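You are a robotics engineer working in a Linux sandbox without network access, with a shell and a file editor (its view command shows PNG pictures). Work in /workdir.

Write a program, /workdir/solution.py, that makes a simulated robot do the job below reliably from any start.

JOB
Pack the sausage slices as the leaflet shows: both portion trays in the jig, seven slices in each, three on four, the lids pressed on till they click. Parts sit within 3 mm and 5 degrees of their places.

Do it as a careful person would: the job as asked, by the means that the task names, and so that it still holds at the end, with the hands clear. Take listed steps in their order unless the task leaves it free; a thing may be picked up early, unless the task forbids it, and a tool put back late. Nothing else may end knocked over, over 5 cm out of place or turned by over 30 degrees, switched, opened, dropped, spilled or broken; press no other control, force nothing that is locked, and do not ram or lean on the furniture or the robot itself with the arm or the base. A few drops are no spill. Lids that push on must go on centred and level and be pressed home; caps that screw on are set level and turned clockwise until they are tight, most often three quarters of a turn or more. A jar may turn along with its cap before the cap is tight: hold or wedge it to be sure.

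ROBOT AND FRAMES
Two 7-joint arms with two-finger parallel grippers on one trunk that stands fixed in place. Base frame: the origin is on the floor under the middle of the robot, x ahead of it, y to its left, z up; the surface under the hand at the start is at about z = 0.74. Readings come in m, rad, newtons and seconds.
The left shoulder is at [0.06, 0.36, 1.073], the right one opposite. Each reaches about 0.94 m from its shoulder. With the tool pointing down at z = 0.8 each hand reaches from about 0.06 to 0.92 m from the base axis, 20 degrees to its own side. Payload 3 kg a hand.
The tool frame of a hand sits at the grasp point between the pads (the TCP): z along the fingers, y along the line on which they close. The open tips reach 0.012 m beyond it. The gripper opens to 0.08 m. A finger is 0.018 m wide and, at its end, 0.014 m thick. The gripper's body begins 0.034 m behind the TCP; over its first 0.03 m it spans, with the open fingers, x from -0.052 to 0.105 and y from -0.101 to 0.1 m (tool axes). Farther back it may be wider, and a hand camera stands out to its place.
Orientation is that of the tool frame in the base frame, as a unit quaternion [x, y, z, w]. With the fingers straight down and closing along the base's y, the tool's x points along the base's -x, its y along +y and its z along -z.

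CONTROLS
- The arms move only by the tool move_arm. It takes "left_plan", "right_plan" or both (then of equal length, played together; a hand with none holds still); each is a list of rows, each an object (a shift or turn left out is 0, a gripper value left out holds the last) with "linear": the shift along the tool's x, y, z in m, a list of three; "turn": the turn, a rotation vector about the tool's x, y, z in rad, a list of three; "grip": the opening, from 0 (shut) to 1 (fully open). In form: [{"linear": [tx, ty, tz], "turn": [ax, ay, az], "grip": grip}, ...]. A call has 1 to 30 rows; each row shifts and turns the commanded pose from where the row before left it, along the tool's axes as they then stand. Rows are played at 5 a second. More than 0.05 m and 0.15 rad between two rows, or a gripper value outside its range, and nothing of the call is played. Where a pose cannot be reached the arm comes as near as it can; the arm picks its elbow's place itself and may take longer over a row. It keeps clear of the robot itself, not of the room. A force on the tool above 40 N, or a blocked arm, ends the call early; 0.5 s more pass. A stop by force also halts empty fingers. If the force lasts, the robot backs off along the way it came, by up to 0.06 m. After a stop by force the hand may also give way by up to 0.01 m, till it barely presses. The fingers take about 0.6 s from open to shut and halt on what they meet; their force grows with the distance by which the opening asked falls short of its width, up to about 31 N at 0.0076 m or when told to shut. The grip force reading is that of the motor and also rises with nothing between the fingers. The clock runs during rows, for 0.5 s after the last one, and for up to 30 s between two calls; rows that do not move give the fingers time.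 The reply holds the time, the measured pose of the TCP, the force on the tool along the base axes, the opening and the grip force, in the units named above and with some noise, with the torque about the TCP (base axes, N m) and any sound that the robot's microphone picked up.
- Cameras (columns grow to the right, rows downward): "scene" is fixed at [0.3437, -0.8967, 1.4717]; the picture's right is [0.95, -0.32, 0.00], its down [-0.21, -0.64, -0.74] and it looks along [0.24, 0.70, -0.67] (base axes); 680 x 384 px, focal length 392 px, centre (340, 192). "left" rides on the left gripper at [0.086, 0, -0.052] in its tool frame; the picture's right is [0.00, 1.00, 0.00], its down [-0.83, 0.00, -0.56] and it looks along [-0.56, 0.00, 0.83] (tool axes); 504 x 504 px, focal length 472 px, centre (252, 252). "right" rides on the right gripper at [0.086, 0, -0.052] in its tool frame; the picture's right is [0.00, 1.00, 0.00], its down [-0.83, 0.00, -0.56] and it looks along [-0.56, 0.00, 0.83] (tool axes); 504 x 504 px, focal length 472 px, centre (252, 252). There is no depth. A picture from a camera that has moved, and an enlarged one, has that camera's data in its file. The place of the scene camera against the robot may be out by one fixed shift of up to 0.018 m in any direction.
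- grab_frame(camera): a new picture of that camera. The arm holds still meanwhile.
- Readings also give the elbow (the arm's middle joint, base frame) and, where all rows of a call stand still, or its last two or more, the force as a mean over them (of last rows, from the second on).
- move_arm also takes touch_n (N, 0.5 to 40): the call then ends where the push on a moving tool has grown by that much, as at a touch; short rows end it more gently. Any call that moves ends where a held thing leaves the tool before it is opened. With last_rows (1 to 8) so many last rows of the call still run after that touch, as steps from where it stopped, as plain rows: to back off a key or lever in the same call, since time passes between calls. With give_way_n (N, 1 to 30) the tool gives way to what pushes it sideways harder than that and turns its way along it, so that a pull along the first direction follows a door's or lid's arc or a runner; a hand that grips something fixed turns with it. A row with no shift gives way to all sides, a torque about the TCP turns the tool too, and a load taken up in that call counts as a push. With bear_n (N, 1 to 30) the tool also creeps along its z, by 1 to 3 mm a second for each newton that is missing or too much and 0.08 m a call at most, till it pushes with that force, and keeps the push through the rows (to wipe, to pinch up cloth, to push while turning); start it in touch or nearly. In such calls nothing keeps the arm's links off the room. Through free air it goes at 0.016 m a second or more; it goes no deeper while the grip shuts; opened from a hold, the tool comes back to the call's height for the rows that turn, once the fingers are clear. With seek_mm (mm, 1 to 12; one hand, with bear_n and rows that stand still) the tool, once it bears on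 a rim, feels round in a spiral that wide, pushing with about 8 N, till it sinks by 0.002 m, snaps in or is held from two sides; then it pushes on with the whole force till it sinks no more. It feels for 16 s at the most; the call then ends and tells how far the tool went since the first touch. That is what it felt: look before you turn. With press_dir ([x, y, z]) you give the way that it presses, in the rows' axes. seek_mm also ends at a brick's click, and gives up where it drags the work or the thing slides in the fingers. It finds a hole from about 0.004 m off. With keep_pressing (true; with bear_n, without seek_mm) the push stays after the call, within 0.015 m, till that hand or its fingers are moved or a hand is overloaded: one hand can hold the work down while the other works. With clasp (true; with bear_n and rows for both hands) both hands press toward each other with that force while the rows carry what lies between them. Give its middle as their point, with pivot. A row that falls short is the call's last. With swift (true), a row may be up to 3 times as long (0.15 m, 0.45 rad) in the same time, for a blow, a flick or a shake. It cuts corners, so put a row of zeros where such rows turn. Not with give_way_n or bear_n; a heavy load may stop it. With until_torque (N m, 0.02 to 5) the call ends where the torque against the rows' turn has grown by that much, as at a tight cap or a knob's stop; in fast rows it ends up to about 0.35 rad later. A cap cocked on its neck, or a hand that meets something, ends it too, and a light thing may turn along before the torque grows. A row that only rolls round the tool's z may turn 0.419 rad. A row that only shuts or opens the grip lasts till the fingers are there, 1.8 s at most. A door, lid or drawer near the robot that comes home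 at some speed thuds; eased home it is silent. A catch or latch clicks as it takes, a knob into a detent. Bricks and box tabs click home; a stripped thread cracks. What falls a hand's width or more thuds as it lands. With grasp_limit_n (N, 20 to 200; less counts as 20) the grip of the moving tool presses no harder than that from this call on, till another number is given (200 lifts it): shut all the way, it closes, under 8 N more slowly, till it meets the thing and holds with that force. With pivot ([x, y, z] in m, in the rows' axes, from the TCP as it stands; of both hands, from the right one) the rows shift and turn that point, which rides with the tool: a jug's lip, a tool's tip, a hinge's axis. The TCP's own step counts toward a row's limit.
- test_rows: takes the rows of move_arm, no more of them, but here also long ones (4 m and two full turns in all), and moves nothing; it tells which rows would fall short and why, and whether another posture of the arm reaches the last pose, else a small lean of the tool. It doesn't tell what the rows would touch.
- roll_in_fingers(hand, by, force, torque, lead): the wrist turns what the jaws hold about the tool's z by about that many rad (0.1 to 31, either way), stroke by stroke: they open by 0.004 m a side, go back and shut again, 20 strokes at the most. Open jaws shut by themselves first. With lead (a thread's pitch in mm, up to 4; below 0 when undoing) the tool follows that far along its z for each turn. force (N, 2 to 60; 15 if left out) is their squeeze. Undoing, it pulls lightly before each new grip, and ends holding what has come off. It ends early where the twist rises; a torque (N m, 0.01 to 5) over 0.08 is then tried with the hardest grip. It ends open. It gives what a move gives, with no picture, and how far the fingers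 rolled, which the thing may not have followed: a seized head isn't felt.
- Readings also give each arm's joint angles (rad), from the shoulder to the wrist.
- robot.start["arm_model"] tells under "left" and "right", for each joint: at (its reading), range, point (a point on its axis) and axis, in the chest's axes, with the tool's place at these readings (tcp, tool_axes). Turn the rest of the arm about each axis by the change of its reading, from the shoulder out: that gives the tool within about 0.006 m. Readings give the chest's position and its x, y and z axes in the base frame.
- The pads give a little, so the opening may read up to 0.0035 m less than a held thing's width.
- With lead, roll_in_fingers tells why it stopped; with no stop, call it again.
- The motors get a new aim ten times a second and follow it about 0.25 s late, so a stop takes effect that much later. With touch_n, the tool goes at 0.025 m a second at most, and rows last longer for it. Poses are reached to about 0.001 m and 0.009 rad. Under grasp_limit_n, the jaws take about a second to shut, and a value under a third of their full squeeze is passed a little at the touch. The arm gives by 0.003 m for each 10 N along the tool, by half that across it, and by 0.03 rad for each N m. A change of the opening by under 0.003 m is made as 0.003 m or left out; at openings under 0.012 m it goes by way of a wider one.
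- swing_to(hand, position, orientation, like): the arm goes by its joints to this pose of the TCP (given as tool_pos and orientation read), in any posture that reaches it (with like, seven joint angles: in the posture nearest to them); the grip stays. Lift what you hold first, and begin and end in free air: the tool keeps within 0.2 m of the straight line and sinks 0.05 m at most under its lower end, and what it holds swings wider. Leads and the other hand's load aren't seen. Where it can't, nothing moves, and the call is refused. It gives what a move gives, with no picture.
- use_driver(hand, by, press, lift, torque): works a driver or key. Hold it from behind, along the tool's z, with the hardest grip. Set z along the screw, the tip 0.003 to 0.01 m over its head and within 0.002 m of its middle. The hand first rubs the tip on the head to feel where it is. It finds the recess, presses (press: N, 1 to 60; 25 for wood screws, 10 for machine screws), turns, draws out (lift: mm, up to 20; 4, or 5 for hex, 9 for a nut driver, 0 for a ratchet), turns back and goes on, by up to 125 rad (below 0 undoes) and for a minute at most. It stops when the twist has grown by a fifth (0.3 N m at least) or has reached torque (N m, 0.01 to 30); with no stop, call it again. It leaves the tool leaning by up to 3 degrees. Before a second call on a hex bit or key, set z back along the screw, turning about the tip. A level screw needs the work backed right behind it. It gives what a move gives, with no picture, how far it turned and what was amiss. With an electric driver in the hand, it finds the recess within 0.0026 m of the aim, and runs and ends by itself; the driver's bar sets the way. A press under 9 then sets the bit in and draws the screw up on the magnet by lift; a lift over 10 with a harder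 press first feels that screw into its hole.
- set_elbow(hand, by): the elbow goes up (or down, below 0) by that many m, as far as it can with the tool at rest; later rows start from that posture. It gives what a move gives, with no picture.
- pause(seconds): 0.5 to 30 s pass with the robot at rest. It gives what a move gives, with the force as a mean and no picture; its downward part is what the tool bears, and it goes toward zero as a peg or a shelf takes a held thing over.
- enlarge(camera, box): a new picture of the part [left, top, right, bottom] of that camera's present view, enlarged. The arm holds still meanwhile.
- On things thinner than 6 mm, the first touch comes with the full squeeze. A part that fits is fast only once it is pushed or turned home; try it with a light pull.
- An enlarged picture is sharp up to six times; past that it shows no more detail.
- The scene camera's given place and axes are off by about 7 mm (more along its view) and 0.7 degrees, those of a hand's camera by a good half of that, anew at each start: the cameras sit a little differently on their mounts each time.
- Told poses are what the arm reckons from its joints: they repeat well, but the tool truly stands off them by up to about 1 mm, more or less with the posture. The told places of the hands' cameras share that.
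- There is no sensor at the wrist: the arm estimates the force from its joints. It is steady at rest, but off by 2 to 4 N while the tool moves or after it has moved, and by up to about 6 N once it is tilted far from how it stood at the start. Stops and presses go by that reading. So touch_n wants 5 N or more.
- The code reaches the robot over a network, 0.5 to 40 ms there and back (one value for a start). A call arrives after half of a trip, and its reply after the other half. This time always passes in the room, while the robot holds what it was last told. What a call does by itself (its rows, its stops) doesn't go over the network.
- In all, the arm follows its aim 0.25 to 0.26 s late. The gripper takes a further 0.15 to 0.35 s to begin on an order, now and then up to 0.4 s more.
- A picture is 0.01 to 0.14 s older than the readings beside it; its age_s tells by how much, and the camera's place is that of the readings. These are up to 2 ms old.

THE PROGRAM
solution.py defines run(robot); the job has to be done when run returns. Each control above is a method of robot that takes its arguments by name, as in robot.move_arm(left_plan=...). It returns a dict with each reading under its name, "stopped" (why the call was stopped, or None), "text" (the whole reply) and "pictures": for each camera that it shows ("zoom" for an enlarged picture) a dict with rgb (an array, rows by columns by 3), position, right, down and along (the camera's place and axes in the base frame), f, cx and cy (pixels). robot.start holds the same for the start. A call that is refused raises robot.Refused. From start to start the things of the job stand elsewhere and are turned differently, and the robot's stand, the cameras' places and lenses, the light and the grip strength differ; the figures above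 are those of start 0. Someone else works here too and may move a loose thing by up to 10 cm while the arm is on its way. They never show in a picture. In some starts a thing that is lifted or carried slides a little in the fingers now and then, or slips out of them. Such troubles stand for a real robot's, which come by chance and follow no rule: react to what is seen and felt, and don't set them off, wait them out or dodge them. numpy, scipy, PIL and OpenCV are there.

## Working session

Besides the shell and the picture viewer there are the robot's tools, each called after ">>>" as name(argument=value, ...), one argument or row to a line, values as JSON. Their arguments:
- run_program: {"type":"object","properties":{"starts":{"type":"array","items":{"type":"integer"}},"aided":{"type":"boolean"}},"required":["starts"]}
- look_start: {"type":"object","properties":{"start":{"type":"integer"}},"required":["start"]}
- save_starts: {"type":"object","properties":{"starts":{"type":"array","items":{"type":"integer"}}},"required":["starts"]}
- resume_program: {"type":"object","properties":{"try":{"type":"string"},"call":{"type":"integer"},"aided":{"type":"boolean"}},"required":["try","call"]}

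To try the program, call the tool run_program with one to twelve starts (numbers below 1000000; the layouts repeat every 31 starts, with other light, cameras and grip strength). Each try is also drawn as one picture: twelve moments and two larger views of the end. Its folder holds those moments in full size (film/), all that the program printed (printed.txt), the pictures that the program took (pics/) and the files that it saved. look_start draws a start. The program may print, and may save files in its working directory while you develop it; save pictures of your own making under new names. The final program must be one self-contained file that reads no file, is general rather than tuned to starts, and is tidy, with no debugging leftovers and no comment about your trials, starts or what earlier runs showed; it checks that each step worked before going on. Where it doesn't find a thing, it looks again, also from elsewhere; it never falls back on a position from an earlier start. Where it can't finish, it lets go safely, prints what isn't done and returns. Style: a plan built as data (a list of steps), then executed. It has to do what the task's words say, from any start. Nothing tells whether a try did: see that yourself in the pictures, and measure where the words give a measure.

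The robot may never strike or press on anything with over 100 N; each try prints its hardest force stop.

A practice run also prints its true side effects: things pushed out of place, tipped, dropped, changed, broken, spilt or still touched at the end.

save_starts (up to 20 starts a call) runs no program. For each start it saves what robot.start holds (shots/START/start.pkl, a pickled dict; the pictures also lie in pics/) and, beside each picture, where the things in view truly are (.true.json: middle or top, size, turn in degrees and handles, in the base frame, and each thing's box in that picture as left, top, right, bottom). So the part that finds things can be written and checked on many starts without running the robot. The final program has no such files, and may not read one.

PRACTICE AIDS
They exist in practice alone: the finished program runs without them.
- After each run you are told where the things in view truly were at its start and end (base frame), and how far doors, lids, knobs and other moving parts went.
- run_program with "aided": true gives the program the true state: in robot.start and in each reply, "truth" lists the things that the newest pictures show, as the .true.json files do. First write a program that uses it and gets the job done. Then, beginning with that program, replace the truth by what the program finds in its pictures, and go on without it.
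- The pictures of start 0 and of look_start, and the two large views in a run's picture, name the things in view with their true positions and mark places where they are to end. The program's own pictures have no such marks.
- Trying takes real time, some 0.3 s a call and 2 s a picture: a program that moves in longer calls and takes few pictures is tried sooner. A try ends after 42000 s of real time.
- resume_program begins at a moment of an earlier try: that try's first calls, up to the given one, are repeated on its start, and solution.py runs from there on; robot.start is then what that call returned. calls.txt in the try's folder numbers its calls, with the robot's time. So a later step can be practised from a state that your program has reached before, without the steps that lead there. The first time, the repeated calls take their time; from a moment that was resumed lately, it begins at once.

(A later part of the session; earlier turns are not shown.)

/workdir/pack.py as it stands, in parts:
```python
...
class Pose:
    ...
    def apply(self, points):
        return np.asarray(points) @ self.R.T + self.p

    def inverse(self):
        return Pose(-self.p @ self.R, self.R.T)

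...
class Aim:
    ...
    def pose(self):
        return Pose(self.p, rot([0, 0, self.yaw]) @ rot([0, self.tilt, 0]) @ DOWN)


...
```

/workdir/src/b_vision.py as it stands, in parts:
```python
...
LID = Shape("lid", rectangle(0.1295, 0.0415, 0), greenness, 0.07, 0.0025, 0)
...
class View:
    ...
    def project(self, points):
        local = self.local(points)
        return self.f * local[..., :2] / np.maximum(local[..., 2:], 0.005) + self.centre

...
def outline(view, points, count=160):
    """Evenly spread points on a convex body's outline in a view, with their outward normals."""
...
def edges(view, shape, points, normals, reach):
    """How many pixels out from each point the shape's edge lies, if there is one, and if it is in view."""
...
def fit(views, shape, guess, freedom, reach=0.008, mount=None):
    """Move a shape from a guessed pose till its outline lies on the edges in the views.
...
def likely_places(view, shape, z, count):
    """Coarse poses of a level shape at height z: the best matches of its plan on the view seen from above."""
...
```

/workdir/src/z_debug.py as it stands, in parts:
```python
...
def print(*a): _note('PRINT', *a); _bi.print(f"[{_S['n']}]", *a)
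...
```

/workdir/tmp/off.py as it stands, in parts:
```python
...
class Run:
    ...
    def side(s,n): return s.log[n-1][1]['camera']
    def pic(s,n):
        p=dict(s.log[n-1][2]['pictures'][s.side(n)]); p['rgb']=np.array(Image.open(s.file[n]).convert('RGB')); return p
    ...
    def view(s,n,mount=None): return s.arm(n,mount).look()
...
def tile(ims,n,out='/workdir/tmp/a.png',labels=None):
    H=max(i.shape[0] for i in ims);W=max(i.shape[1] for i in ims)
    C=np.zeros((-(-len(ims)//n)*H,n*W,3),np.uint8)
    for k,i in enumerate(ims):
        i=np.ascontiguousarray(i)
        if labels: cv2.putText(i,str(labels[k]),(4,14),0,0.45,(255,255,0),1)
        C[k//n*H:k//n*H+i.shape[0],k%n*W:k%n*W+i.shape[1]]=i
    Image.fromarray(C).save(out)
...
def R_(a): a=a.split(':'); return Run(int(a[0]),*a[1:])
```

```bash
cd /workdir && cat src/d_job.py
```

```text
# ---------------------------------------------------------------- the job

LOOKOUTS = {"right": [(0.58, -0.10), (0.48, -0.28), (0.54, -0.44), (0.54, -0.60), (0.74, -0.54), (0.74, -0.34),
                      (0.76, -0.14)],
            "left": [(0.54, 0.06), (0.48, 0.20), (0.54, 0.34), (0.54, 0.48), (0.74, 0.42), (0.74, 0.23), (0.76, 0.04)]}
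JIG_VIEWS = [(0, 0.55, 0.34), (0, 0.0, 0.33), (45, 0.1, 0.20), (90, 0.5, 0.36), (90, 0.0, 0.30),
             (135, 0.1, 0.20), (180, 0.3, 0.34), (180, 0.0, 0.24), (-45, 0.3, 0.25)]
SLOTS = [("lower", -1.5), ("lower", 1.5), ("lower", -0.5), ("lower", 0.5), ("upper", -1), ("upper", 1), ("upper", 0)]


class Packer:
    def __init__(self, robot):
        self.arms = {side: Arm(robot, side) for side in ("right", "left")}
        self.table = NOMINAL_TABLE
        self.loose = {TRAY: [], SLICE: [], LID: []}
        self.vacant = []
        self.trays = {}
        self.laid = {"right": {}, "left": {}}

    # Getting about and finding things.

    def take_turn(self, arm):
        """Make room for an arm by parking the other."""
        for other in self.arms.values():
            if other is not arm:
                self.park(other)
        return arm

    def park(self, arm):
        if not arm.parked:
            arm.rise(self.table + 0.14)
            arm.move(Aim([0.42, SIGN[arm.side] * 0.48, self.table + 0.29]))
            arm.parked = True

    def travel(self, arm, aim, opening=None):
        """Go to an aim over everything that stands on the table."""
        self.take_turn(arm)
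        height = self.table + 0.075
        arm.rise(height)
        arm.move(aim.at(max(aim.p[2], height)), opening=opening)
        if aim.p[2] < height:
            arm.move(aim, 0.02)

    def lookouts(self, arm):
        for x, y in LOOKOUTS[arm.side]:
            self.travel(arm, arm.viewing([x, y, self.table], 0, 0.45 if x < 0.6 else 0.15, 0.40), FULL_OPENING)
            yield arm.look()

    def resting_height(self, shape):
        return self.table + {TRAY: 0, SLICE: PLATE + SLICE_THICKNESS / 2, LID: LID_HEIGHT}[shape]

    def pocket(self, arm, side):
        return arm.jig @ Pose.level(0, SIGN[side] * POCKET_Y, 0)

    def loose_in(self, arm, view, shape, seen):
        """The fits of the things of this shape in a view that aren't packed yet."""
        found = search(view, shape, self.resting_height(shape), 0.0005, 16 if shape is SLICE else 4, seen)
        return [result for result in found
                if all(result.pose.distance(self.pocket(arm, side)) > 0.08 for side in self.trays)]

    def survey(self):
        found = {shape: [] for shape in self.loose}
        for arm in sorted(self.arms.values(), key=lambda arm: arm.parked):
            for view in self.lookouts(arm):
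                for shape in found:
                    found[shape] += self.loose_in(arm, view, shape, 0.8)
        self.loose = {shape: [result.pose for result in distinct(shape, fits)] for shape, fits in found.items()}

    def spot(self, arm, shape, pose):
        """Find a thing again in the present view, near where it was."""
        found = [result.pose for result in self.loose_in(arm, arm.look(), shape, 0.55 if shape is SLICE else 0.85)]
        nearest = min(found, key=pose.distance, default=None)
        if nearest is None or nearest.distance(pose) > 0.03:
            self.loose[shape] = []
            raise Trouble(f"a {shape.name} is no longer where it was seen")
        self.loose[shape] = [other for other in self.loose[shape] if other.distance(pose) > shape.spacing]
        return nearest

    # Steps.

    def calibrate(self, side):
        """Find the jig and its height with one arm, and how that arm's camera sits on its mount."""
        arm = self.arms[side]
        jig = next((other.jig for other in self.arms.values() if other.jig), None)
        if jig is None:
            for view in self.lookouts(arm):
                found = [result for result in search(view, JIG, self.table + PLATE, 0.01) if result.good(0.8)]
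                if found:
                    jig = Pose.level(*found[0].pose.p, wrap(found[0].pose.yaw, np.pi))
                    break
            else:
                raise Trouble("the jig wasn't found")
        probe = Aim.over(jig @ Pose.level(0, SIGN[side] * POCKET_Y, 0), jig.p[2] + TIP + 0.025)
        self.travel(arm, probe, 0.014)
        if not arm.feel(probe.at(jig.p[2] - 0.008), 7, 0.002):
            raise Trouble("the jig's plate wasn't felt")
        jig = Pose.level(*jig.p[:2], arm.tool.p[2] - TIP, jig.yaw)
        self.table = jig.p[2] - PLATE
        views = []
        for yaw, tilt, distance in JIG_VIEWS:
            point = jig.apply([0, SIGN[side] * (0.09 if distance < 0.28 else 0.01), 0])
            aim = arm.viewing(point, -SIGN[side] * np.radians(yaw), tilt, distance)
            if arm.reaches(aim):
                self.travel(arm, aim, FULL_OPENING)
                views.append(arm.look())
                for post in JIG_POSTS:
                    views[-1].hide(jig.apply(post))
        result = fit(views, JIG, jig, [0.02, 0.02, 0, 0, 0, 0.05], 0.016, arm.mount)
        if len(views) < 4 or not result.good(0.25, 0.8):
            arm.mount[:] = 0
            raise Trouble(f"the {side} camera couldn't be calibrated")
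        arm.jig = result.pose

    def choose(self, shape, side, plans):
        """The cheapest of the plans (cost first) for the loose things of a shape."""
        for fresh in (False, True):
            if fresh:
                self.survey()
            options = [plan for pose in self.loose[shape] for arm in self.arms.values()
                       if self.inspecting(arm, side) for plan in plans(arm, pose)]
            if options:
                return min(options, key=lambda plan: plan[0])[1:]
        raise Trouble(f"no loose {shape.name} is in reach")

    def overhead(self, arm, pose, distance):
        """Look down on a thing from as steeply as the arm can."""
        for tilt in (0.5, 0.35, 0.2, 0.0):
            aim = arm.viewing(pose.p, 0, tilt, distance)
            if arm.reaches(aim):
                break
        self.travel(arm, aim, FULL_OPENING)

    def load_tray(self, side):
        def plans(arm, tray):
            for end in (0, np.pi):
                for wall in (-1, 1):
                    hold = Pose.level(0, 0, 0, end) @ Pose.level(-0.015, wall * (TRAY_SIZE[1] - TRAY_WALL) / 2, 0.026)
                    pick = tray @ hold
                    finger = abs(arm.jig.inverse().apply(pick.apply([0, wall * 0.03, 0]))[:2])
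                    cramped = (finger < [0.11, 0.165]).all()
                    for goal in (self.pocket(arm, side), self.pocket(arm, side) @ HALF_TURN):
                        aims = [Aim.over(pose, pose.p[2]) for pose in (pick, goal @ hold)]
                        if all(arm.reaches(aim) for aim in aims):
                            turn = abs(arm.unwound_yaw(aims[0]) - arm.unwound_yaw(aims[1]))
                            cost = (10 * cramped + 5 * tray.distance(goal) + 0.3 * turn + 0.1 * abs(wrap(aims[1].yaw))
                                    + max(map(arm.stretch, aims)))
                            yield cost, arm, tray, hold, goal

        arm, tray, *_ = self.choose(TRAY, side, plans)
        self.overhead(arm, tray, 0.27)
        tray = self.spot(arm, TRAY, tray)
        self.loose[TRAY].append(tray)
        options = list(plans(arm, tray))
        if not options:
            raise Trouble("the tray has moved out of reach")
        _, _, _, hold, goal = min(options, key=lambda plan: plan[0])
        pick = Aim.over(tray @ hold, self.table + hold.p[2])
        self.travel(arm, pick.at(self.table + 0.062), 0.03)
        check = fit([arm.look()], TRAY, tray, [0.003, 0.003, 0, 0, 0, 0.02], 0.005)
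        if not check.good(0.12, 0.5) or check.pose.distance(tray) > 0.004:
            raise Trouble("the tray has moved")
        if arm.feel(pick):
            raise Trouble("a finger met something beside the tray's wall")
        arm.settle(pick)
        arm.grip(0)
        if not 0.0015 < arm.reading("gripper_width") < 0.006:
            raise Trouble("the tray's wall isn't between the fingers")
        held = arm.tool.inverse() @ tray
        fit([arm.look()], TRAY, arm.tool @ held, [0.005, 0.002, 0.0005, 0, 0, 0.02], 0.006)
        self.loose[TRAY].remove(tray)
        arm.rise(self.table + 0.07)
        put = Aim.over(goal @ hold, arm.jig.p[2] + hold.p[2])
        arm.move(put.at(self.table + 0.07), 0.03)
        arm.settle(put.at(put.p[2] + 0.02))
        result = fit([arm.look()], TRAY, arm.tool @ held, [0.005, 0.002, 0.0005, 0, 0, 0.02], 0.006)
        if result.good(0.1, 0.5):
            put = Aim.over(goal @ result.pose.inverse() @ arm.level, put.p[2])
        arm.settle(put.at(put.p[2] + 0.017))
        arm.feel(put.at(put.p[2] - 0.003), 7, 0.002)
        arm.grip(0.02)
        self.trays[side] = self.pocket(arm, side)
        self.inspect(arm, side)

    def inspecting(self, arm, side):
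        """The aim from which an arm's camera looks down into a pocket, or None if it can't work there."""
        pocket = self.pocket(arm, side)
        yaw = pocket.yaw - SIGN[arm.side] * np.pi / 2
        camera = pocket.apply([0, SIGN[arm.side] * 0.01, 0.235])
        aims = [Aim(camera - Aim([0, 0, 0], yaw, tilt).pose.apply(arm.CAMERA), yaw, tilt) for tilt in (0.5, 0.4, 0.3)]
        if all(arm.reaches(Aim(pocket.apply([x, 0, 0.02]), yaw)) for x in (-0.045, 0.045)):
            return next(filter(arm.reaches, aims), None)

    def inspect(self, arm, side):
        """Look down into a pack; measures the tray and returns the view."""
        pocket = self.pocket(arm, side)
        self.travel(arm, self.inspecting(arm, side), FULL_OPENING)
        view = arm.look()
        result = fit([view], TRAY, pocket, [0.004, 0.004, 0, 0, 0, 0.03], 0.006)
        self.trays[side] = polish([view], TRAY, result.pose, [0.003, 0.003, 0, 0, 0, 0.02]).pose
        for slot in self.laid[side]:
            self.laid[side][slot] = fit([view], SLICE, self.slot_pose(side, slot), [0.004, 0.004, 0, 0, 0, 0.1], 0.004)
        return view

    def slot_pose(self, side, slot):
        layer, index = slot
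        z = PLATE + SLICE_THICKNESS * (0.5 if layer == "lower" else 1.5)
        return self.trays[side] @ Pose.level(index * PITCH, 0, z, -np.pi / 2)

    def slice_grasp(self, arm, pose, flip, tilt=0.0):
        """The aim that holds a slice by its sides, the tips just clear of what it lies on."""
        z = pose.p[2] - SLICE_THICKNESS / 2 + 0.002 + TIP * np.cos(tilt) + 0.009 * np.sin(tilt)
        return Aim([*pose.p[:2], z], pose.yaw + flip, tilt)

    def slice_grasps(self, arm, pose, side):
        """Ways to take a slice: (cost, aim, whether it can go to the pack as it is then held)."""
        direct = np.pi if arm.side == "right" else 0.0
        aim = self.slice_grasp(arm, pose, direct)
        if arm.reaches(aim):
            yield arm.stretch(aim), aim, True
            return
        for flip in (0, np.pi):
            for tilt in np.arange(0, 0.66, 0.05):
                aim = self.slice_grasp(arm, pose, flip, tilt)
                if arm.reaches(aim):
                    yield 2 + tilt, aim, False
                    break

    def take_slice(self, side):
        """Take the handiest slice; returns the arm, the slice's pose in its tool frame and if it is fit to lay."""
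        def plans(arm, pose):
            for cost, aim, direct in self.slice_grasps(arm, pose, side):
                yield cost + 0.5 * arm.parked + 0.2 * pose.distance(self.pocket(arm, side)) * 0, arm, pose, aim, direct

        arm, pose, aim, direct = self.choose(SLICE, side, plans)
        self.travel(arm, aim.at(aim.p[2] + 0.065), 0.046)
        pose = self.spot(arm, SLICE, pose)
        self.loose[SLICE].append(pose)
        options = list(plans(arm, pose))
        if not options:
            raise Trouble("the slice is out of reach")
        *_, grasp, direct = min(options, key=lambda plan: plan[0])
        if abs(wrap(grasp.yaw - aim.yaw)) > 0.5:
            arm.move(grasp.at(grasp.p[2] + 0.065))
        arm.move(grasp.at(grasp.p[2] + 0.014), 0.02)
        if arm.feel(grasp):
            raise Trouble("a finger met something beside the slice")
        arm.settle(grasp)
        self.pinch(arm, SLICE_WIDTH)
        self.loose[SLICE].remove(pose)
        if direct:
            self.vacant.append(pose)
        held = arm.tool.inverse() @ pose
        arm.rise(self.table + 0.065)
        return arm, held, direct

    def pinch(self, arm, width):
        """Shut the fingers gently on a soft thing of this width."""
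        opening = width - 0.0037
        for _ in range(2):
            arm.grip(opening)
            arm.play([{}, {}])
            if arm.reading("finger_force") > 2.5:
                return
            opening = min(opening, arm.reading("gripper_width")) - 0.0031
        raise Trouble("there is nothing between the fingers")

    def in_hand(self, arm, shape, held):
        """Measure where a thing now is in the tool frame."""
        result = fit([arm.look()], shape, arm.tool @ held, [0.005, 0.001, 0.002, 0.02, 0.05, 0.05], 0.005)
        if not result.good(0.2, 0.5):
            raise Trouble(f"the {shape.name} isn't seen in the fingers")
        return arm.tool.inverse() @ result.pose

    def carrying(self, arm, held, goal, z):
        """The aim, at the present tilt, that brings a held thing over a goal."""
        thing = arm.tool @ held
        return Aim.over(goal @ Pose.level(*thing.p, thing.yaw).inverse() @ arm.level, z, arm.aim.tilt)

    def restage(self, arm, held):
        """Lay a slice down on a steel sheet where it can be taken upright."""
        def stretch(place):
            return arm.stretch(Aim(place.p))

        free = [place for place in self.vacant if all(place.distance(other) > 0.045 for other in self.loose[SLICE])]
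        place = min(free, key=stretch)
        aims = [self.carrying(arm, held, goal, arm.tool.p[2]) for goal in (place, place @ HALF_TURN)]
        aim = min((aim for aim in aims if arm.reaches(aim)), key=lambda aim: abs(wrap(aim.yaw - arm.aim.yaw)))
        z = arm.tool.p[2] - (arm.tool @ held).p[2] + place.p[2]
        arm.move(aim, 0.03)
        arm.move(aim.at(z + 0.012), 0.02)
        arm.feel(aim.at(z + 0.0005))
        pose = arm.tool @ held
        arm.grip(0.046)
        self.vacant.remove(place)
        self.loose[SLICE].append(Pose.level(*pose.p[:2], place.p[2], pose.yaw))

    def lay_slice(self, side, slot):
        arm, held, direct = self.take_slice(side)
        while not direct:
            self.restage(arm, held)
            arm, held, direct = self.take_slice(side)
        layer, index = slot
        floor = arm.jig.p[2] + PLATE
        end = abs(index) > 1
        goal = self.slot_pose(side, (layer, np.sign(index) * 0.0425 / PITCH) if end else slot)
        tips = floor + (0.0075 if end else 0.0220 if index == 0 else 0.0125 if layer == "upper" else 0.0118)
        hover = self.table + 0.062
        arm.move(self.carrying(arm, held, goal, hover), 0.03)
        held = self.in_hand(arm, SLICE, held)
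        aim = self.carrying(arm, held, goal, tips + TIP)
        arm.settle(aim.at(aim.p[2] + 0.012))
        arm.feel(aim)
        arm.settle(aim)
        arm.grip(0.039)
        arm.rise(floor + 0.040)
        if end:
            self.push_to_end(arm, side, index)
        self.laid[side][slot] = None
        self.inspect(arm, side)

    def push_to_end(self, arm, side, index):
        """The fingers don't fit between an end slice and the wall, so it is pushed the last of the way."""
        tray, z = self.trays[side], arm.jig.p[2] + PLATE + 0.0065 + TIP
        start = Aim([*tray.p[:2], z], arm.aim.yaw)
        arm.move(start.at(arm.tool.p[2]), opening=0.014)
        arm.move(start.at(z + 0.012), 0.02)
        if arm.feel(start):
            raise Trouble("the fingers met something in the tray")
        way = abs(index) * PITCH + 0.0005 - SLICE_WIDTH / 2 - FINGER - arm.reading("gripper_width") / 2
        arm.feel(Aim([*tray.apply([np.sign(index) * way, 0, 0])[:2], z], start.yaw), 12)
        arm.move(Aim([*tray.apply([np.sign(index) * (way - 0.004), 0, 0])[:2], z + 0.002], start.yaw))

    def close_lid(self, side):
        def plans(arm, lid):
            for pick in (lid, lid @ HALF_TURN):
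                for goal in (self.pocket(arm, side), self.pocket(arm, side) @ HALF_TURN):
                    aims = [Aim.over(pick, lid.p[2]), Aim.over(goal, goal.p[2] + LID_HOME)]
                    if all(arm.reaches(aim) for aim in aims):
                        turn = abs(arm.unwound_yaw(aims[0]) - arm.unwound_yaw(aims[1]))
                        yield 5 * lid.distance(goal) + 0.3 * turn + 0.1 * abs(wrap(aims[1].yaw)), arm, pick, goal

        arm, lid, _ = self.choose(LID, side, plans)
        self.inspect(arm, side)
        self.overhead(arm, lid, 0.22)
        lid = self.spot(arm, LID, lid)
        self.loose[LID].append(lid)
        options = list(plans(arm, lid))
        if not options:
            raise Trouble("the lid has moved out of reach")
        _, _, pick, goal = min(options, key=lambda plan: plan[0])
        grasp = Aim.over(pick, self.table + LID_HEIGHT + 0.002)
        self.travel(arm, grasp.at(grasp.p[2] + 0.025), 0.062)
        check = fit([arm.look()], LID, pick, [0.003, 0.003, 0.001, 0, 0, 0.02], 0.005)
        if not check.good(0.3) or check.pose.distance(pick) > 0.004:
            raise Trouble("the lid has moved")
        if arm.feel(grasp):
            raise Trouble("a finger met something beside the lid's grip")
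        arm.settle(grasp)
        self.pinch(arm, 0.043)
        self.loose[LID].remove(lid)
        held = arm.tool.inverse() @ check.pose
        arm.rise(self.table + 0.09)
        tray = self.trays[side]
        goal = tray if abs(wrap(tray.yaw - goal.yaw)) < 1 else tray @ HALF_TURN
        home = arm.jig.p[2] + LID_HOME
        arm.move(self.carrying(arm, held, goal, self.table + 0.09), 0.03)
        arm.settle(self.carrying(arm, held, goal, home + 0.016))
        held = self.in_hand(arm, LID, held)
        aim = self.carrying(arm, held, goal, home + arm.tool.p[2] - (arm.tool @ held).p[2])
        arm.settle(aim.at(aim.p[2] + 0.011))
        arm.feel(aim, 6, 0.002)
        arm.grip(0.06)
        arm.rise(home + TIP + 0.012)
        arm.grip(0.014)
        press = Aim.over(goal, home + TIP - 0.004)
        arm.feel(press, 6, 0.002)
        for _ in range(14):
            arm.play(arm.rows(press.at(arm.tool.p[2] - 0.001), 0.01) + [{}, {}])
            if "snap" in arm.reply["text"] or arm.reading("contact_force")[2] > 32:
                break
        arm.rise(home + 0.04)
        fit([self.inspect(arm, side)], LID, goal @ Pose.level(0, 0, LID_HOME), [0.004, 0.004, 0.003, 0.02, 0.02, 0.03])

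    def let_go(self, arm):
        arm.grip(min(FULL_OPENING, arm.reading("gripper_width") + 0.01))
        arm.rise(self.table + 0.09)

    def stand_clear(self):
        for arm in self.arms.values():
            self.park(arm)


PLAN = (
    [("calibrate", "right"), ("calibrate", "left"), ("survey",)]
    + [("load_tray", side) for side in ("right", "left")]
    + [("lay_slice", side, slot) for layer in ("lower", "upper") for side in ("right", "left")
       for slot in SLOTS if slot[0] == layer]
    + [("close_lid", side) for side in ("right", "left")]
    + [("stand_clear",)]
)


def run(robot):
    packer = Packer(robot)
    for number, (action, *arguments) in enumerate(PLAN):
        for _ in range(4):
            try:
                getattr(packer, action)(*arguments)
                break
            except Trouble as trouble:
                print(f"{action} {arguments}: {trouble}")
                for arm in packer.arms.values():
                    packer.let_go(arm)
        else:
            print("Not done:", PLAN[number:])
            return
```

```bash
cd /workdir && cat tmp/off.py tmp/ed.py tmp/notes.py tmp/tp.py tmp/slides.py; ls runs shots tmp; nproc; free -g
```

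```text
import sys,pickle,json,time,glob
from PIL import Image
exec(open('/workdir/pack.py').read())
np.set_printoptions(precision=4,suppress=True,linewidth=170)
class Run:
    def __init__(s,n,st='*'):
        s.dir=glob.glob(f'/workdir/runs/{n:03d}_start{st}')[0]; s.start,s.log=pickle.load(open(s.dir+'/log.pkl','rb'))
        files=sorted(glob.glob(s.dir+'/pics/*.png'),key=lambda f:int(f.split('/')[-1].split('_')[0]))[3:]
        s.file=dict(zip([i+1 for i,(nm,k,r) in enumerate(s.log) if r.get('pictures')],files))
        s.notes=open(s.dir+'/notes.txt').read().split('\n'); s.mount={}; s.jig={}
        side=None
        for l in s.notes:
            w=l[7:].split()
            if w[:1]==['calibrate']: side=w[1]
            if w[:1]==['mount']:
                s.mount[side]=np.array(eval(l[l.index('mount')+5:l.index('jig')]))/1000
                s.jig[side]=Pose.level(*np.array(eval(l[l.index('jig')+3:l.rindex(']')+1]))/1000,float(w[-1]))
    def side(s,n): return s.log[n-1][1]['camera']
    def pic(s,n):
        p=dict(s.log[n-1][2]['pictures'][s.side(n)]); p['rgb']=np.array(Image.open(s.file[n]).convert('RGB')); return p
    def truth(s,n): return s.log[n-1][2].get('truth') or []
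    def arm(s,n,mount=None):
        side=s.side(n); run=s
        class R:
            start=next((r for nm,k,r in s.log[n-1::-1] if nm=='move_arm'),s.start)
            def grab_frame(self,camera): return {'pictures':{camera:run.pic(n)}}
        a=Arm(R(),side); a.mount=(s.mount.get(side,np.zeros(6)) if mount is None else mount).copy(); a.jig=s.jig.get(side); return a
    def view(s,n,mount=None): return s.arm(n,mount).look()
def tpose(t):
    n=t['name']; dz=0.011 if 'lid' in n else -0.016 if 'tray' in n else 0
    return Pose.level(*(np.array(t['centre'])+[0,0,dz]),np.radians(t['yaw']+(0 if 'slice' in n else 90)))
def tshape(t): n=t['name']; return LID if 'lid' in n else TRAY if 'tray' in n else SLICE if 'slice' in n else None
def draw(v,items=(),scale=1,gain=1,reach=0.0015):
    im=np.clip(v.rgb*gain*(0.6+0.4*v.clear[...,None]),0,255).astype('u1'); im=cv2.resize(im,None,fx=scale,fy=scale,interpolation=cv2.INTER_CUBIC)
    for sh,pose in items:
        P,N=outline(v,pose.apply(sh.points)); off,found,seen,span,sc=edges(v,sh,P,N,reach)
        for p,o,f,se,n,k in zip(v.project(P),off,found,seen,N,sc):
            ok=f and abs(o)<max(1.8,0.0008*k)
            cv2.circle(im,tuple(np.rint((p+0.5)*scale-0.5).astype(int).tolist()),1,(0,255,0) if ok else (255,255,0) if se else (0,0,255),-1)
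    return im
def tile(ims,n,out='/workdir/tmp/a.png',labels=None):
    H=max(i.shape[0] for i in ims);W=max(i.shape[1] for i in ims)
    C=np.zeros((-(-len(ims)//n)*H,n*W,3),np.uint8)
    for k,i in enumerate(ims):
        i=np.ascontiguousarray(i)
        if labels: cv2.putText(i,str(labels[k]),(4,14),0,0.45,(255,255,0),1)
        C[k//n*H:k//n*H+i.shape[0],k%n*W:k%n*W+i.shape[1]]=i
    Image.fromarray(C).save(out)
def show(f): return f"{np.round(f.pose.p*1000,1)} {np.degrees(f.pose.yaw):.1f} seen {f.seen:.2f} sup {f.support:.2f}"

def R_(a): a=a.split(':'); return Run(int(a[0]),*a[1:])
def sub(f,a,b):
    f='/workdir/src/'+f; s=open(f).read(); assert s.count(a)==1,(f,s.count(a),a); open(f,'w').write(s.replace(a,b))
import sys,glob,re
a=sys.argv[1].split(':')+['*']; d=glob.glob(f'/workdir/runs/{int(a[0]):03d}_start{a[1]}')[0]
lo,hi=(int(sys.argv[2]),int(sys.argv[3])) if len(sys.argv)>2 else (0,9999)
L=[l for l in open(d+'/notes.txt').read().split('\n') if l.startswith('[') and lo<=int(l[1:5])<=hi]
for i,l in enumerate(L):
    if 'fit slice' in l and i+1<len(L) and 'fit slice' in L[i+1] and L[i+1][:6]==l[:6] and len(sys.argv)<5: continue
    l=re.sub(r'stopped in row \d+ \(\w+ hand\): ','',l); l=re.sub(r'the force on the tool changed by as much as was asked[^\[]*','touch ',l); l=re.sub(r'; the commanded pose[^\[]*',' ',l)
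    l=re.sub(r' +',' ',l).replace(', ',',').replace('-0.0','0').replace('.0,',',').replace('.0]',']')
    print(l[:170])
from off import *
r=R_(sys.argv[1]); sc=float(sys.argv[3]); ns=[int(a) for a in sys.argv[4:]]
tile([cv2.resize(r.pic(n)['rgb'],None,fx=sc,fy=sc,interpolation=cv2.INTER_AREA) for n in ns],int(sys.argv[2]),labels=ns)
from off import *
for a in sys.argv[1:]:
    r=R_(a); last={}
    print(a)
    for n,(nm,k,rep) in enumerate(r.log,1):
        if nm!='move_arm' or not rep.get('truth'): continue
        h='left' if 'left_plan' in k else 'right'
        tool=Pose(rep[h+'_tool_pos'],Rotation.from_quat(rep[h+'_orientation']).as_matrix())
        if 'held thing' in (rep['stopped'] or ''):
            t=min((t for t in rep['truth'] if tshape(t)),key=lambda t:np.linalg.norm(tool.p-t['centre']))
            print('   ',n,h,'LEFT',rep['stopped'][11:17],len(k[h+'_plan']),tool.p,t['name'],t['centre'],t['yaw'],t['tilt'],rep[h+'_gripper_width'],rep[h+'_finger_force']); last.pop(h,None); continue
        if rep[h+'_finger_force']<2.5: last.pop(h,None); continue
        T=[t for t in rep['truth'] if tshape(t) and (tshape(t) is TRAY)==(rep[h+'_gripper_width']<0.01)]
        if not T: continue
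        t=min(T,key=lambda t:np.linalg.norm(tool.p-t['centre']))
        if np.linalg.norm(tool.p-t['centre'])>(0.08 if tshape(t) is TRAY else 0.03): continue
        c=tool.inverse().apply(t['centre'])*1000; yaw=np.degrees(wrap(np.radians(t['yaw'])-np.arctan2(-tool.R[0,1],tool.R[1,1]),np.pi/2))
        cur=np.r_[c,yaw,t['tilt']]
        if h in last and (abs(cur-last[h])>[1.9,1.9,1.6,1.9,1.5]).any(): print('   ',n,h,t['name'],'slide',np.round(last[h],1),'->',np.round(cur,1),tool.p,rep[h+'_gripper_width'],rep[h+'_finger_force'])
        last[h]=cur
runs:
002_start1
003_start0
004_start0
005_start0
006_start0
007_start0
008_start1
009_start1
010_start0
010_start2
010_start3
010_start4

shots:
0
1
10
11
12
13
14
15
16
17
18
19
2
3
4
5
6
7
8
9

tmp:
a.png
b.png
cal0.npy
cal0.py
ed.py
f_fing0.45.png
f_fing0.png
f_fing1.png
leaf.py
leaf2.py
m0.png
m1.png
meas.py
mont.py
mount.py
notes.py
off.py
sl.py
sl2.py
slides.py
stat.py
t1.py
t10.py
t2.py
t3.py
t4.py
t5.py
t6.py
t7.py
t8.py
t9.py
tile.py
tl.py
tp.py
v0.py
2
               total        used        free      shared  buff/cache   available
Mem:               3           0           3           0           0           3
Swap:              0           0           0
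```

View /workdir/start0/pics/000_scene.png

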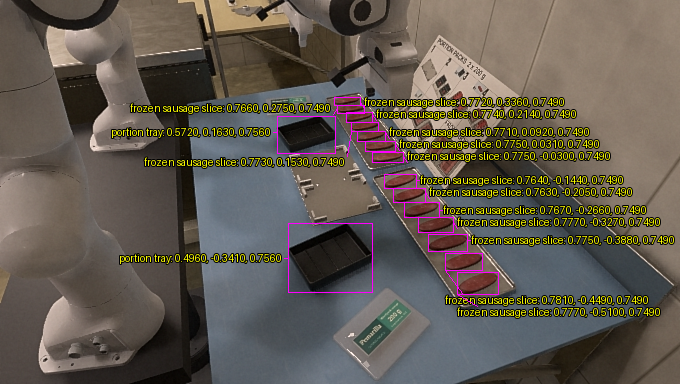

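```bash
cd /workdir/tmp && python3 notes.py 10:0 0 140; python3 notes.py 10:0 540 9999; cat t10.py; ls ../runs/010_start0 ../runs/010_start0/film
```

```text
[ 0] calibrate right
[ 6] right STOP touch [583,-151.9,756.4] [-1.4,0.6,2.3] 0.0139
[ 26] fit jig pic 26 moved [-1.7,-3.8,0] [0,0,0.3] seen 0.47 sup 0.99 
[ 26] mount [-0.8,0,5,4.7,-6,-6] jig [581,-79.2,744.4] 0.0031
[ 26] calibrate left
[ 30] left STOP touch [581.7,-3.6,756.4] [-1.1,0.6,0.2] 0.0139
[ 48] fit jig pic 48 moved [-0.6,0,0] [0,0,-0.3] seen 0.42 sup 1.00 
[ 48] mount [-1.8,0.8,-5.4,0.4,-2.3,3.5] jig [580.4,-79.2,744.4] 0026
[ 48] survey
[ 77] found {'tray': 2,'slice': 14,'lid': 1}
[ 77] load_tray right
[ 79] spot tray right pic 79 at [496,-342,740] yaw 12 tilt 0.50 moved [-0.2,-0.2,0.1] ERR [-0.1,-0.6,0] 0.5 tilt 0
[ 82] fit tray pic 82 moved [2.4,0.9,0] [0,0,0.1] seen 0.30 sup 0.96 ERR [2.1,0.8,0] 0.6 tilt 0
[ 88] fit tray pic 88 moved [1,0.1,0] [0,0,0.2] seen 0.09 sup 0.93 ERR [1.9,-0.3,0] -0.4 tilt 0
[ 94] fit tray pic 94 moved [2.2,-0.3,0] [0,0,0.2] seen 0.10 sup 0.56 ERR [3.2,-0.6,-0.6] 0 tilt 0
[ 98] right STOP touch [565.1,-211.9,779.8] [1.5,-1.2,1.4] 0.0031
[ 102] fit tray pic 102 moved [0.6,0.9,0] [0,0,-0.2] seen 1.00 sup 0.99 ERR [-0.2,-0.3,0.4] 0 tilt 0
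[ 102] polish tray moved [0,0,0] sup 0.99 ERR [-0.2,-0.3,0.4] 0 tilt 0
[ 102] load_tray left
[ 105] spot tray left pic 105 at [572,162,740] yaw 9 tilt 0.50 moved [1.8,1.2,0.3] ERR [-0.4,-0.6,0.4] -0.5 tilt 0
[ 108] fit tray pic 108 moved [0.9,-0.6,0] [0,0,-0.1] seen 0.34 sup 0.98 ERR [0.6,-1,0.4] -0.6 tilt 0
[ 114] fit tray pic 114 moved [2.8,-0.5,0] [0,0,-0.2] seen 0.12 sup 0.89 ERR [3.4,0.4,0.4] 0.3 tilt 0
[ 118] fit tray pic 118 moved [2.7,-0.6,0] [0,0,-0.1] seen 0.12 sup 0.89 ERR [3.3,-0.9,0.5] -0.2 tilt 0
[ 121] left STOP touch [565.2,53.4,780.2] [1.7,-0.8,0.4] 0.0026
[ 125] fit tray pic 125 moved [0,-0.2,0] [0,0,0.1] seen 1.00 sup 0.97 ERR [-0.4,-0.4,0.4] 0 tilt 0
[ 125] polish tray moved [0,0,0] sup 0.98 ERR [-0.4,-0.4,0.4] 0 tilt 0
[ 125] lay_slice right ('lower',-1.5)
[ 125] take_slice right
[ 128] spot slice right pic 128 at [767,-267,751] yaw 1 tilt 0.00 moved [-0.1,-0.9,1.3] ERR [-0.2,-0.8,1.6] -0.7 tilt 0
[ 134] pinch 0.0316 5.4
[ 137] fit slice pic 137 moved [-0.7,0.6,-0.8] [0.2,-0.2,-0.5] seen 0.36 sup 0.98 ERR [0.6,0.3,1] -0.7 tilt 1
[ 543] found {'tray': 0,'slice': 0,'lid': 0}
[ 543] PRINT close_lid ['right']: no loose lid is in reach
[ 543] let_go right
[ 544] let_go left
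[ 545] close_lid right
[ 545] survey
[ 574] found {'tray': 0,'slice': 0,'lid': 1}
[ 574] PRINT close_lid ['right']: no loose lid is in reach
[ 574] let_go right
[ 575] let_go left
[ 576] close_lid right
[ 576] survey
[ 605] found {'tray': 0,'slice': 0,'lid': 1}
[ 605] PRINT close_lid ['right']: no loose lid is in reach
[ 605] let_go right
[ 606] let_go left
[ 607] PRINT Not done: [('close_lid','right'),('close_lid','left'),('stand_clear',)]
[ 607] real 592 s
from off import *
ims=[];lab=[]
for a in ('9','10:0','10:2','10:3','10:4'):
    r=R_(a); k=0
    for n in r.file:
        if not 48<n<80: continue
        v=r.view(n)
        for p in likely_places(v,LID,0.7625,1):
            f=fit([v],LID,p,[.02,.02,.0005,0,0,.2],0.0125)
            if f.seen>0.97 and f.support>0.3:
                P,N=outline(v,f.pose.apply(LID.points)); off,found,seen,span,sc=edges(v,LID,P,N,0.006); Q=f.pose.inverse().apply(P); o=[]
                for ax,sg,h in ((0,1,.06475),(0,-1,.06475),(1,1,.02075),(1,-1,.02075)):
                    m=found&(abs(Q[:,ax]*sg-h)<1e-5); o.append(np.median(off[m]/sc[m])*1000)
                print(a,n,r.side(n),round(129.5+o[0]+o[1],1),round(41.5+o[2]+o[3],1),show(f))
                if k==0:
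                    k=1; B,A=np.meshgrid(np.arange(-.07,.07,.0004),np.arange(-.095,.095,.0004),indexing='ij')
                    ims.append(cv2.remap(r.pic(n)['rgb'],v.project(f.pose.apply(np.stack([A,B,0*A],-1))).astype('f4'),None,cv2.INTER_CUBIC)); lab.append(a)
ims.append(Run(10,2).pic(331)['rgb'][:350,:475]); lab.append('331')
tile(ims,3,labels=lab)
../runs/010_start0:
calls.txt
film
film.png
log.pkl
notes.txt
pics
printed.txt
solution.py

../runs/010_start0/film:
00_0s.png
01_38s.png
02_64s.png
03_105s.png
04_156s.png
05_222s.png
06_279s.png
07_384s.png
08_525s.png
09_685s.png
10_762s.png
11_881s.png
```

```bash
cd /workdir/tmp && cat > t11.py <<'E'
from off import *
def g1(r,g,b): return (g-r)/100
def g2(r,g,b): return (g-r)/(g+r+150)
def g3(r,g,b): return -r/200
def g4(r,g,b): return (g-r)/(g+r+60)
ims=[];lab=[]
for a in ('9','10:0','10:2','10:3','10:4'):
    r=R_(a); k=0
    for n in r.file:
        if not 48<n<80: continue
        v=r.view(n); LID.feature=greenness; LID.contrast=0.07
        for p in likely_places(v,LID,0.7625,1):
            LID.feature=greenness; LID.contrast=0.07
            f0=fit([v],LID,p,[.02,.02,.0005,0,0,.2],0.0125)
            if f0.seen>0.97 and f0.support>0.3:
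                s=f'{a} {n} {r.side(n)}'
                for ft,c in ((greenness,.07),(g1,.05),(g2,.02),(g4,.04),(g3,.03)):
                    LID.feature=ft; LID.contrast=c
                    f=fit([v],LID,f0.pose,[.02,.02,.0005,0,0,.2],0.004)
                    P,N=outline(v,f.pose.apply(LID.points)); off,found,seen,span,sc=edges(v,LID,P,N,0.004); Q=f.pose.inverse().apply(P); o=[]
                    for ax,sg,h in ((0,1,.06475),(0,-1,.06475),(1,1,.02075),(1,-1,.02075)):
                        m=found&(abs(Q[:,ax]*sg-h)<1e-5); o.append(np.median(off[m]/sc[m])*1000 if m.any() else np.nan)
                    s+=f' | {129.5+o[0]+o[1]:.1f} {41.5+o[2]+o[3]:.1f} {f.support:.2f}'
                print(s)
                if k==0:
                    k=1; B,A=np.meshgrid(np.arange(-.07,.07,.0004),np.arange(-.095,.095,.0004),indexing='ij')
                    im=cv2.remap(r.pic(n)['rgb'],v.project(f0.pose.apply(np.stack([A,B,0*A],-1))).astype('f4'),None,cv2.INTER_CUBIC)
                    if len(ims)<9:
                        x=im.astype('f4'); ims.append(im); lab.append(a)
                        for ft,gn in ((greenness,300),(g1,300)):
                            y=np.clip(100+gn*ft(*np.moveaxis(x,2,0)),0,255).astype('u1'); ims.append(np.dstack([y]*3)); lab.append('')
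tile(ims,3,labels=lab)
E
python3 t11.py
```

```text
9 52 left | 127.9 39.1 0.57 | 128.5 39.5 0.66 | 128.2 39.2 0.62 | 128.0 39.1 0.59 | 128.5 39.8 0.89
9 69 right | 127.7 38.7 0.49 | 128.3 39.3 0.62 | 127.9 39.0 0.61 | 127.8 38.8 0.53 | 128.6 39.7 0.62
10:0 54 left | 128.3 39.3 0.61 | 128.8 39.9 0.82 | 128.5 39.5 0.62 | 128.4 39.4 0.61 | 128.8 40.0 0.99
10:0 56 left | nan 39.7 0.48 | 128.8 40.1 0.96 | 128.5 39.8 0.73 | 128.2 39.7 0.57 | 128.4 40.0 0.99
10:0 69 right | 127.3 38.4 0.53 | 127.9 39.1 0.66 | 127.6 38.6 0.56 | 127.4 38.5 0.53 | 128.5 39.6 0.82
10:0 71 right | 127.8 39.2 0.51 | 128.4 39.6 0.62 | 128.1 39.2 0.61 | 127.9 39.3 0.57 | 128.5 39.6 0.61
10:2 52 left | 127.0 38.2 0.46 | 127.7 38.7 0.63 | 127.3 38.2 0.54 | 127.1 38.2 0.48 | 128.3 39.4 0.76
10:2 54 left | 127.4 38.3 0.48 | 128.0 39.1 0.64 | 127.6 38.6 0.54 | 127.5 38.4 0.49 | 128.4 39.3 0.72
10:2 67 right | 126.6 38.4 0.48 | 127.4 38.7 0.49 | 126.9 38.3 0.49 | 126.7 38.3 0.49 | 128.0 39.3 0.62
10:2 69 right | 127.1 37.9 0.44 | 127.9 38.8 0.62 | 127.5 38.1 0.49 | 127.3 38.2 0.46 | 128.2 39.5 0.76
10:3 50 left | 127.4 38.7 0.49 | 128.1 39.4 0.61 | 127.6 38.9 0.49 | 127.5 38.8 0.49 | 128.4 39.6 0.62
10:3 69 right | 127.0 38.5 0.51 | 127.9 39.0 0.74 | 127.4 38.5 0.55 | 127.2 38.5 0.54 | 128.2 39.4 0.75
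10:4 50 left | 128.4 38.9 0.71 | 128.8 39.7 0.81 | 128.5 39.2 0.74 | 128.4 38.9 0.72 | 129.1 39.8 0.91
10:4 52 left | nan 38.5 0.34 | 128.9 39.7 0.69 | nan 39.1 0.42 | nan 38.8 0.37 | nan 39.5 0.38
10:4 67 right | 128.2 39.3 0.61 | 128.7 39.9 0.86 | 128.3 39.5 0.61 | 128.2 39.4 0.61 | 128.7 40.0 1.00
10:4 69 right | 128.3 39.7 0.56 | 128.9 40.1 0.91 | 128.6 39.8 0.69 | 128.5 39.7 0.61 | 128.7 40.0 0.88
10:4 75 right | nan 39.8 0.39 | nan 40.5 0.56 | nan 40.1 0.53 | nan 39.9 0.51 | nan 41.9 0.57
```

View /workdir/tmp/a.png

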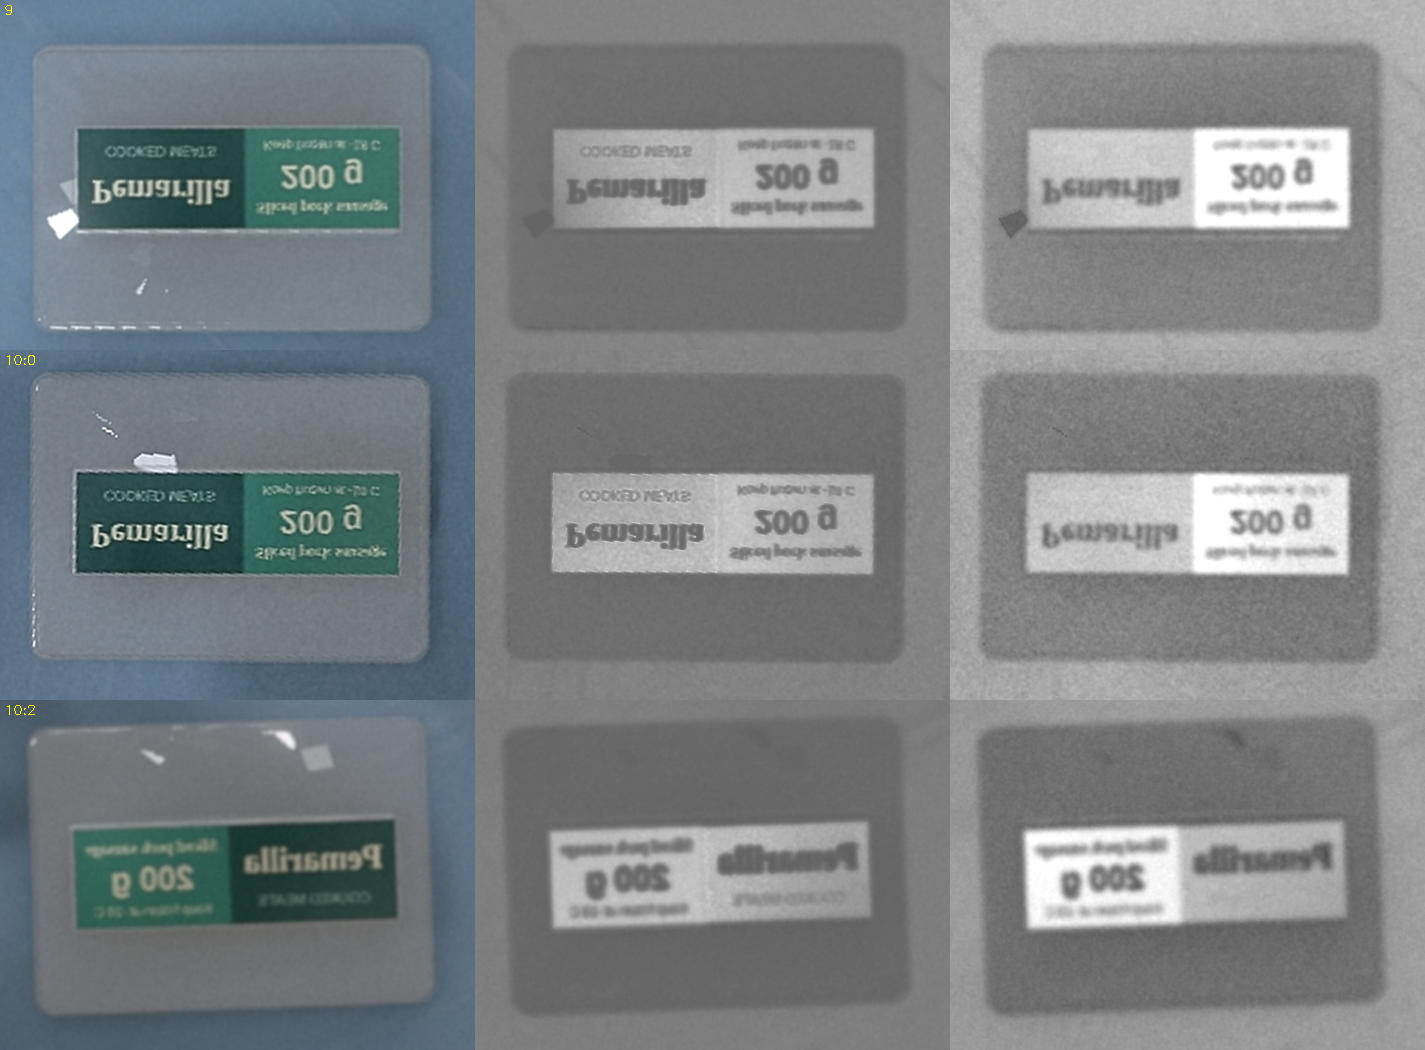

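```bash
cd /workdir/tmp && for a in 10:0 10:3 10:4 9; do echo $a; python3 notes.py $a 125 9999 | grep -E "PRINT|held thing|lay_slice left \('upper',0|close_lid right" | head -8; done; python3 - <<'E'
from off import *
for a in ('10:0','10:3','10:4','9'):
    r=R_(a); print(a,[int(l[1:5]) for l in r.notes if 'polish tray' in l])
E
```

```text
10:0
[ 461] lay_slice left ('upper',0)
[ 483] close_lid right
[ 512] PRINT close_lid ['right']: no loose lid is in reach
[ 514] close_lid right
[ 543] PRINT close_lid ['right']: no loose lid is in reach
[ 545] close_lid right
[ 574] PRINT close_lid ['right']: no loose lid is in reach
[ 576] close_lid right
10:3
[ 222] right STOP the held thing left the tool [666.6,-139.8,804] [1.7,-0.2,-0.9] 0.0291
[ 222] PRINT lay_slice ['left',('lower',-1.5)]: the right arm was stopped: the held thing left the tool 
[ 474] lay_slice left ('upper',0)
[ 503] PRINT lay_slice ['left',('upper',0)]: no loose slice is in reach
[ 505] lay_slice left ('upper',0)
[ 534] PRINT lay_slice ['left',('upper',0)]: no loose slice is in reach
[ 536] lay_slice left ('upper',0)
[ 565] PRINT lay_slice ['left',('upper',0)]: no loose slice is in reach
10:4
[ 367] right STOP the held thing left the tool [770.1,-297.1,805.2] [0.6,1,-1.8] 0.03
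[ 367] PRINT lay_slice ['right',('upper',1)]: the right arm was stopped: the held thing left the tool 
[ 386] PRINT lay_slice ['right',('upper',1)]: a slice is no longer where it was seen
[ 421] PRINT lay_slice ['right',('upper',1)]: a slice is no longer where it was seen
[ 456] PRINT lay_slice ['right',('upper',1)]: a slice is no longer where it was seen
[ 459] PRINT Not done: [('lay_slice','right',('upper',1)),('lay_slice','right',('upper',0)),('lay_slice','left',('upper',-1)),('lay_slice','left',('upper',1)),('lay_slice
9
[ 292] left STOP the held thing left the tool [666.4,-19.8,800.4] [0.7,-0.7,-0.5] 0.03
[ 292] PRINT lay_slice ['left',('lower',0.5)]: the left arm was stopped: the held thing left the tool 
[ 495] lay_slice left ('upper',0)
[ 543] close_lid right
[ 550] PRINT close_lid ['right']: the lid has moved
[ 553] close_lid right
[ 560] PRINT close_lid ['right']: the lid has moved
[ 563] close_lid right
10:0 [102, 125, 151, 176, 200, 219, 244, 270, 288, 310, 346, 384, 416, 438, 461, 483]
10:3 [96, 118, 141, 168, 189, 211, 251, 277, 296, 317, 356, 391, 428, 451, 474]
10:4 [96, 121, 147, 171, 195, 215, 241, 269, 291, 309, 345]
9 []
```

```bash
cd /workdir/tmp && cat > t12.py <<'E'
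from off import *
ims=[];lab=[]
for a,n in (('10:0',219),('10:0',438),('10:3',451),('10:4',345)):
    r=R_(a); im=r.pic(n)['rgb'][60:420,80:430]; x=cv2.GaussianBlur(im.astype('f4'),(0,0),.8); R,G,B=np.moveaxis(x,2,0)
    d=R-G; k=np.percentile(d,97); print(a,n,k,np.percentile(R,97),np.median(x,(0,1)))
    ims+=[np.clip(im*1.5,0,255).astype('u1'),np.dstack([np.clip(40+d/k*200,0,255).astype('u1')]*3)]; lab+=[f'{a} {n}','']
tile(ims,4,labels=lab)
E
python3 t12.py
```

```text
10:0 219 43.10707 134.15564 [66.8051 48.1541 45.8923]
10:0 438 49.915108 182.4688 [90.4461 66.2361 63.9533]
10:3 451 61.93775 197.0639 [101.5778  67.8835  60.1943]
10:4 345 48.829933 137.41663 [73.4925 52.6391 45.8063]
```

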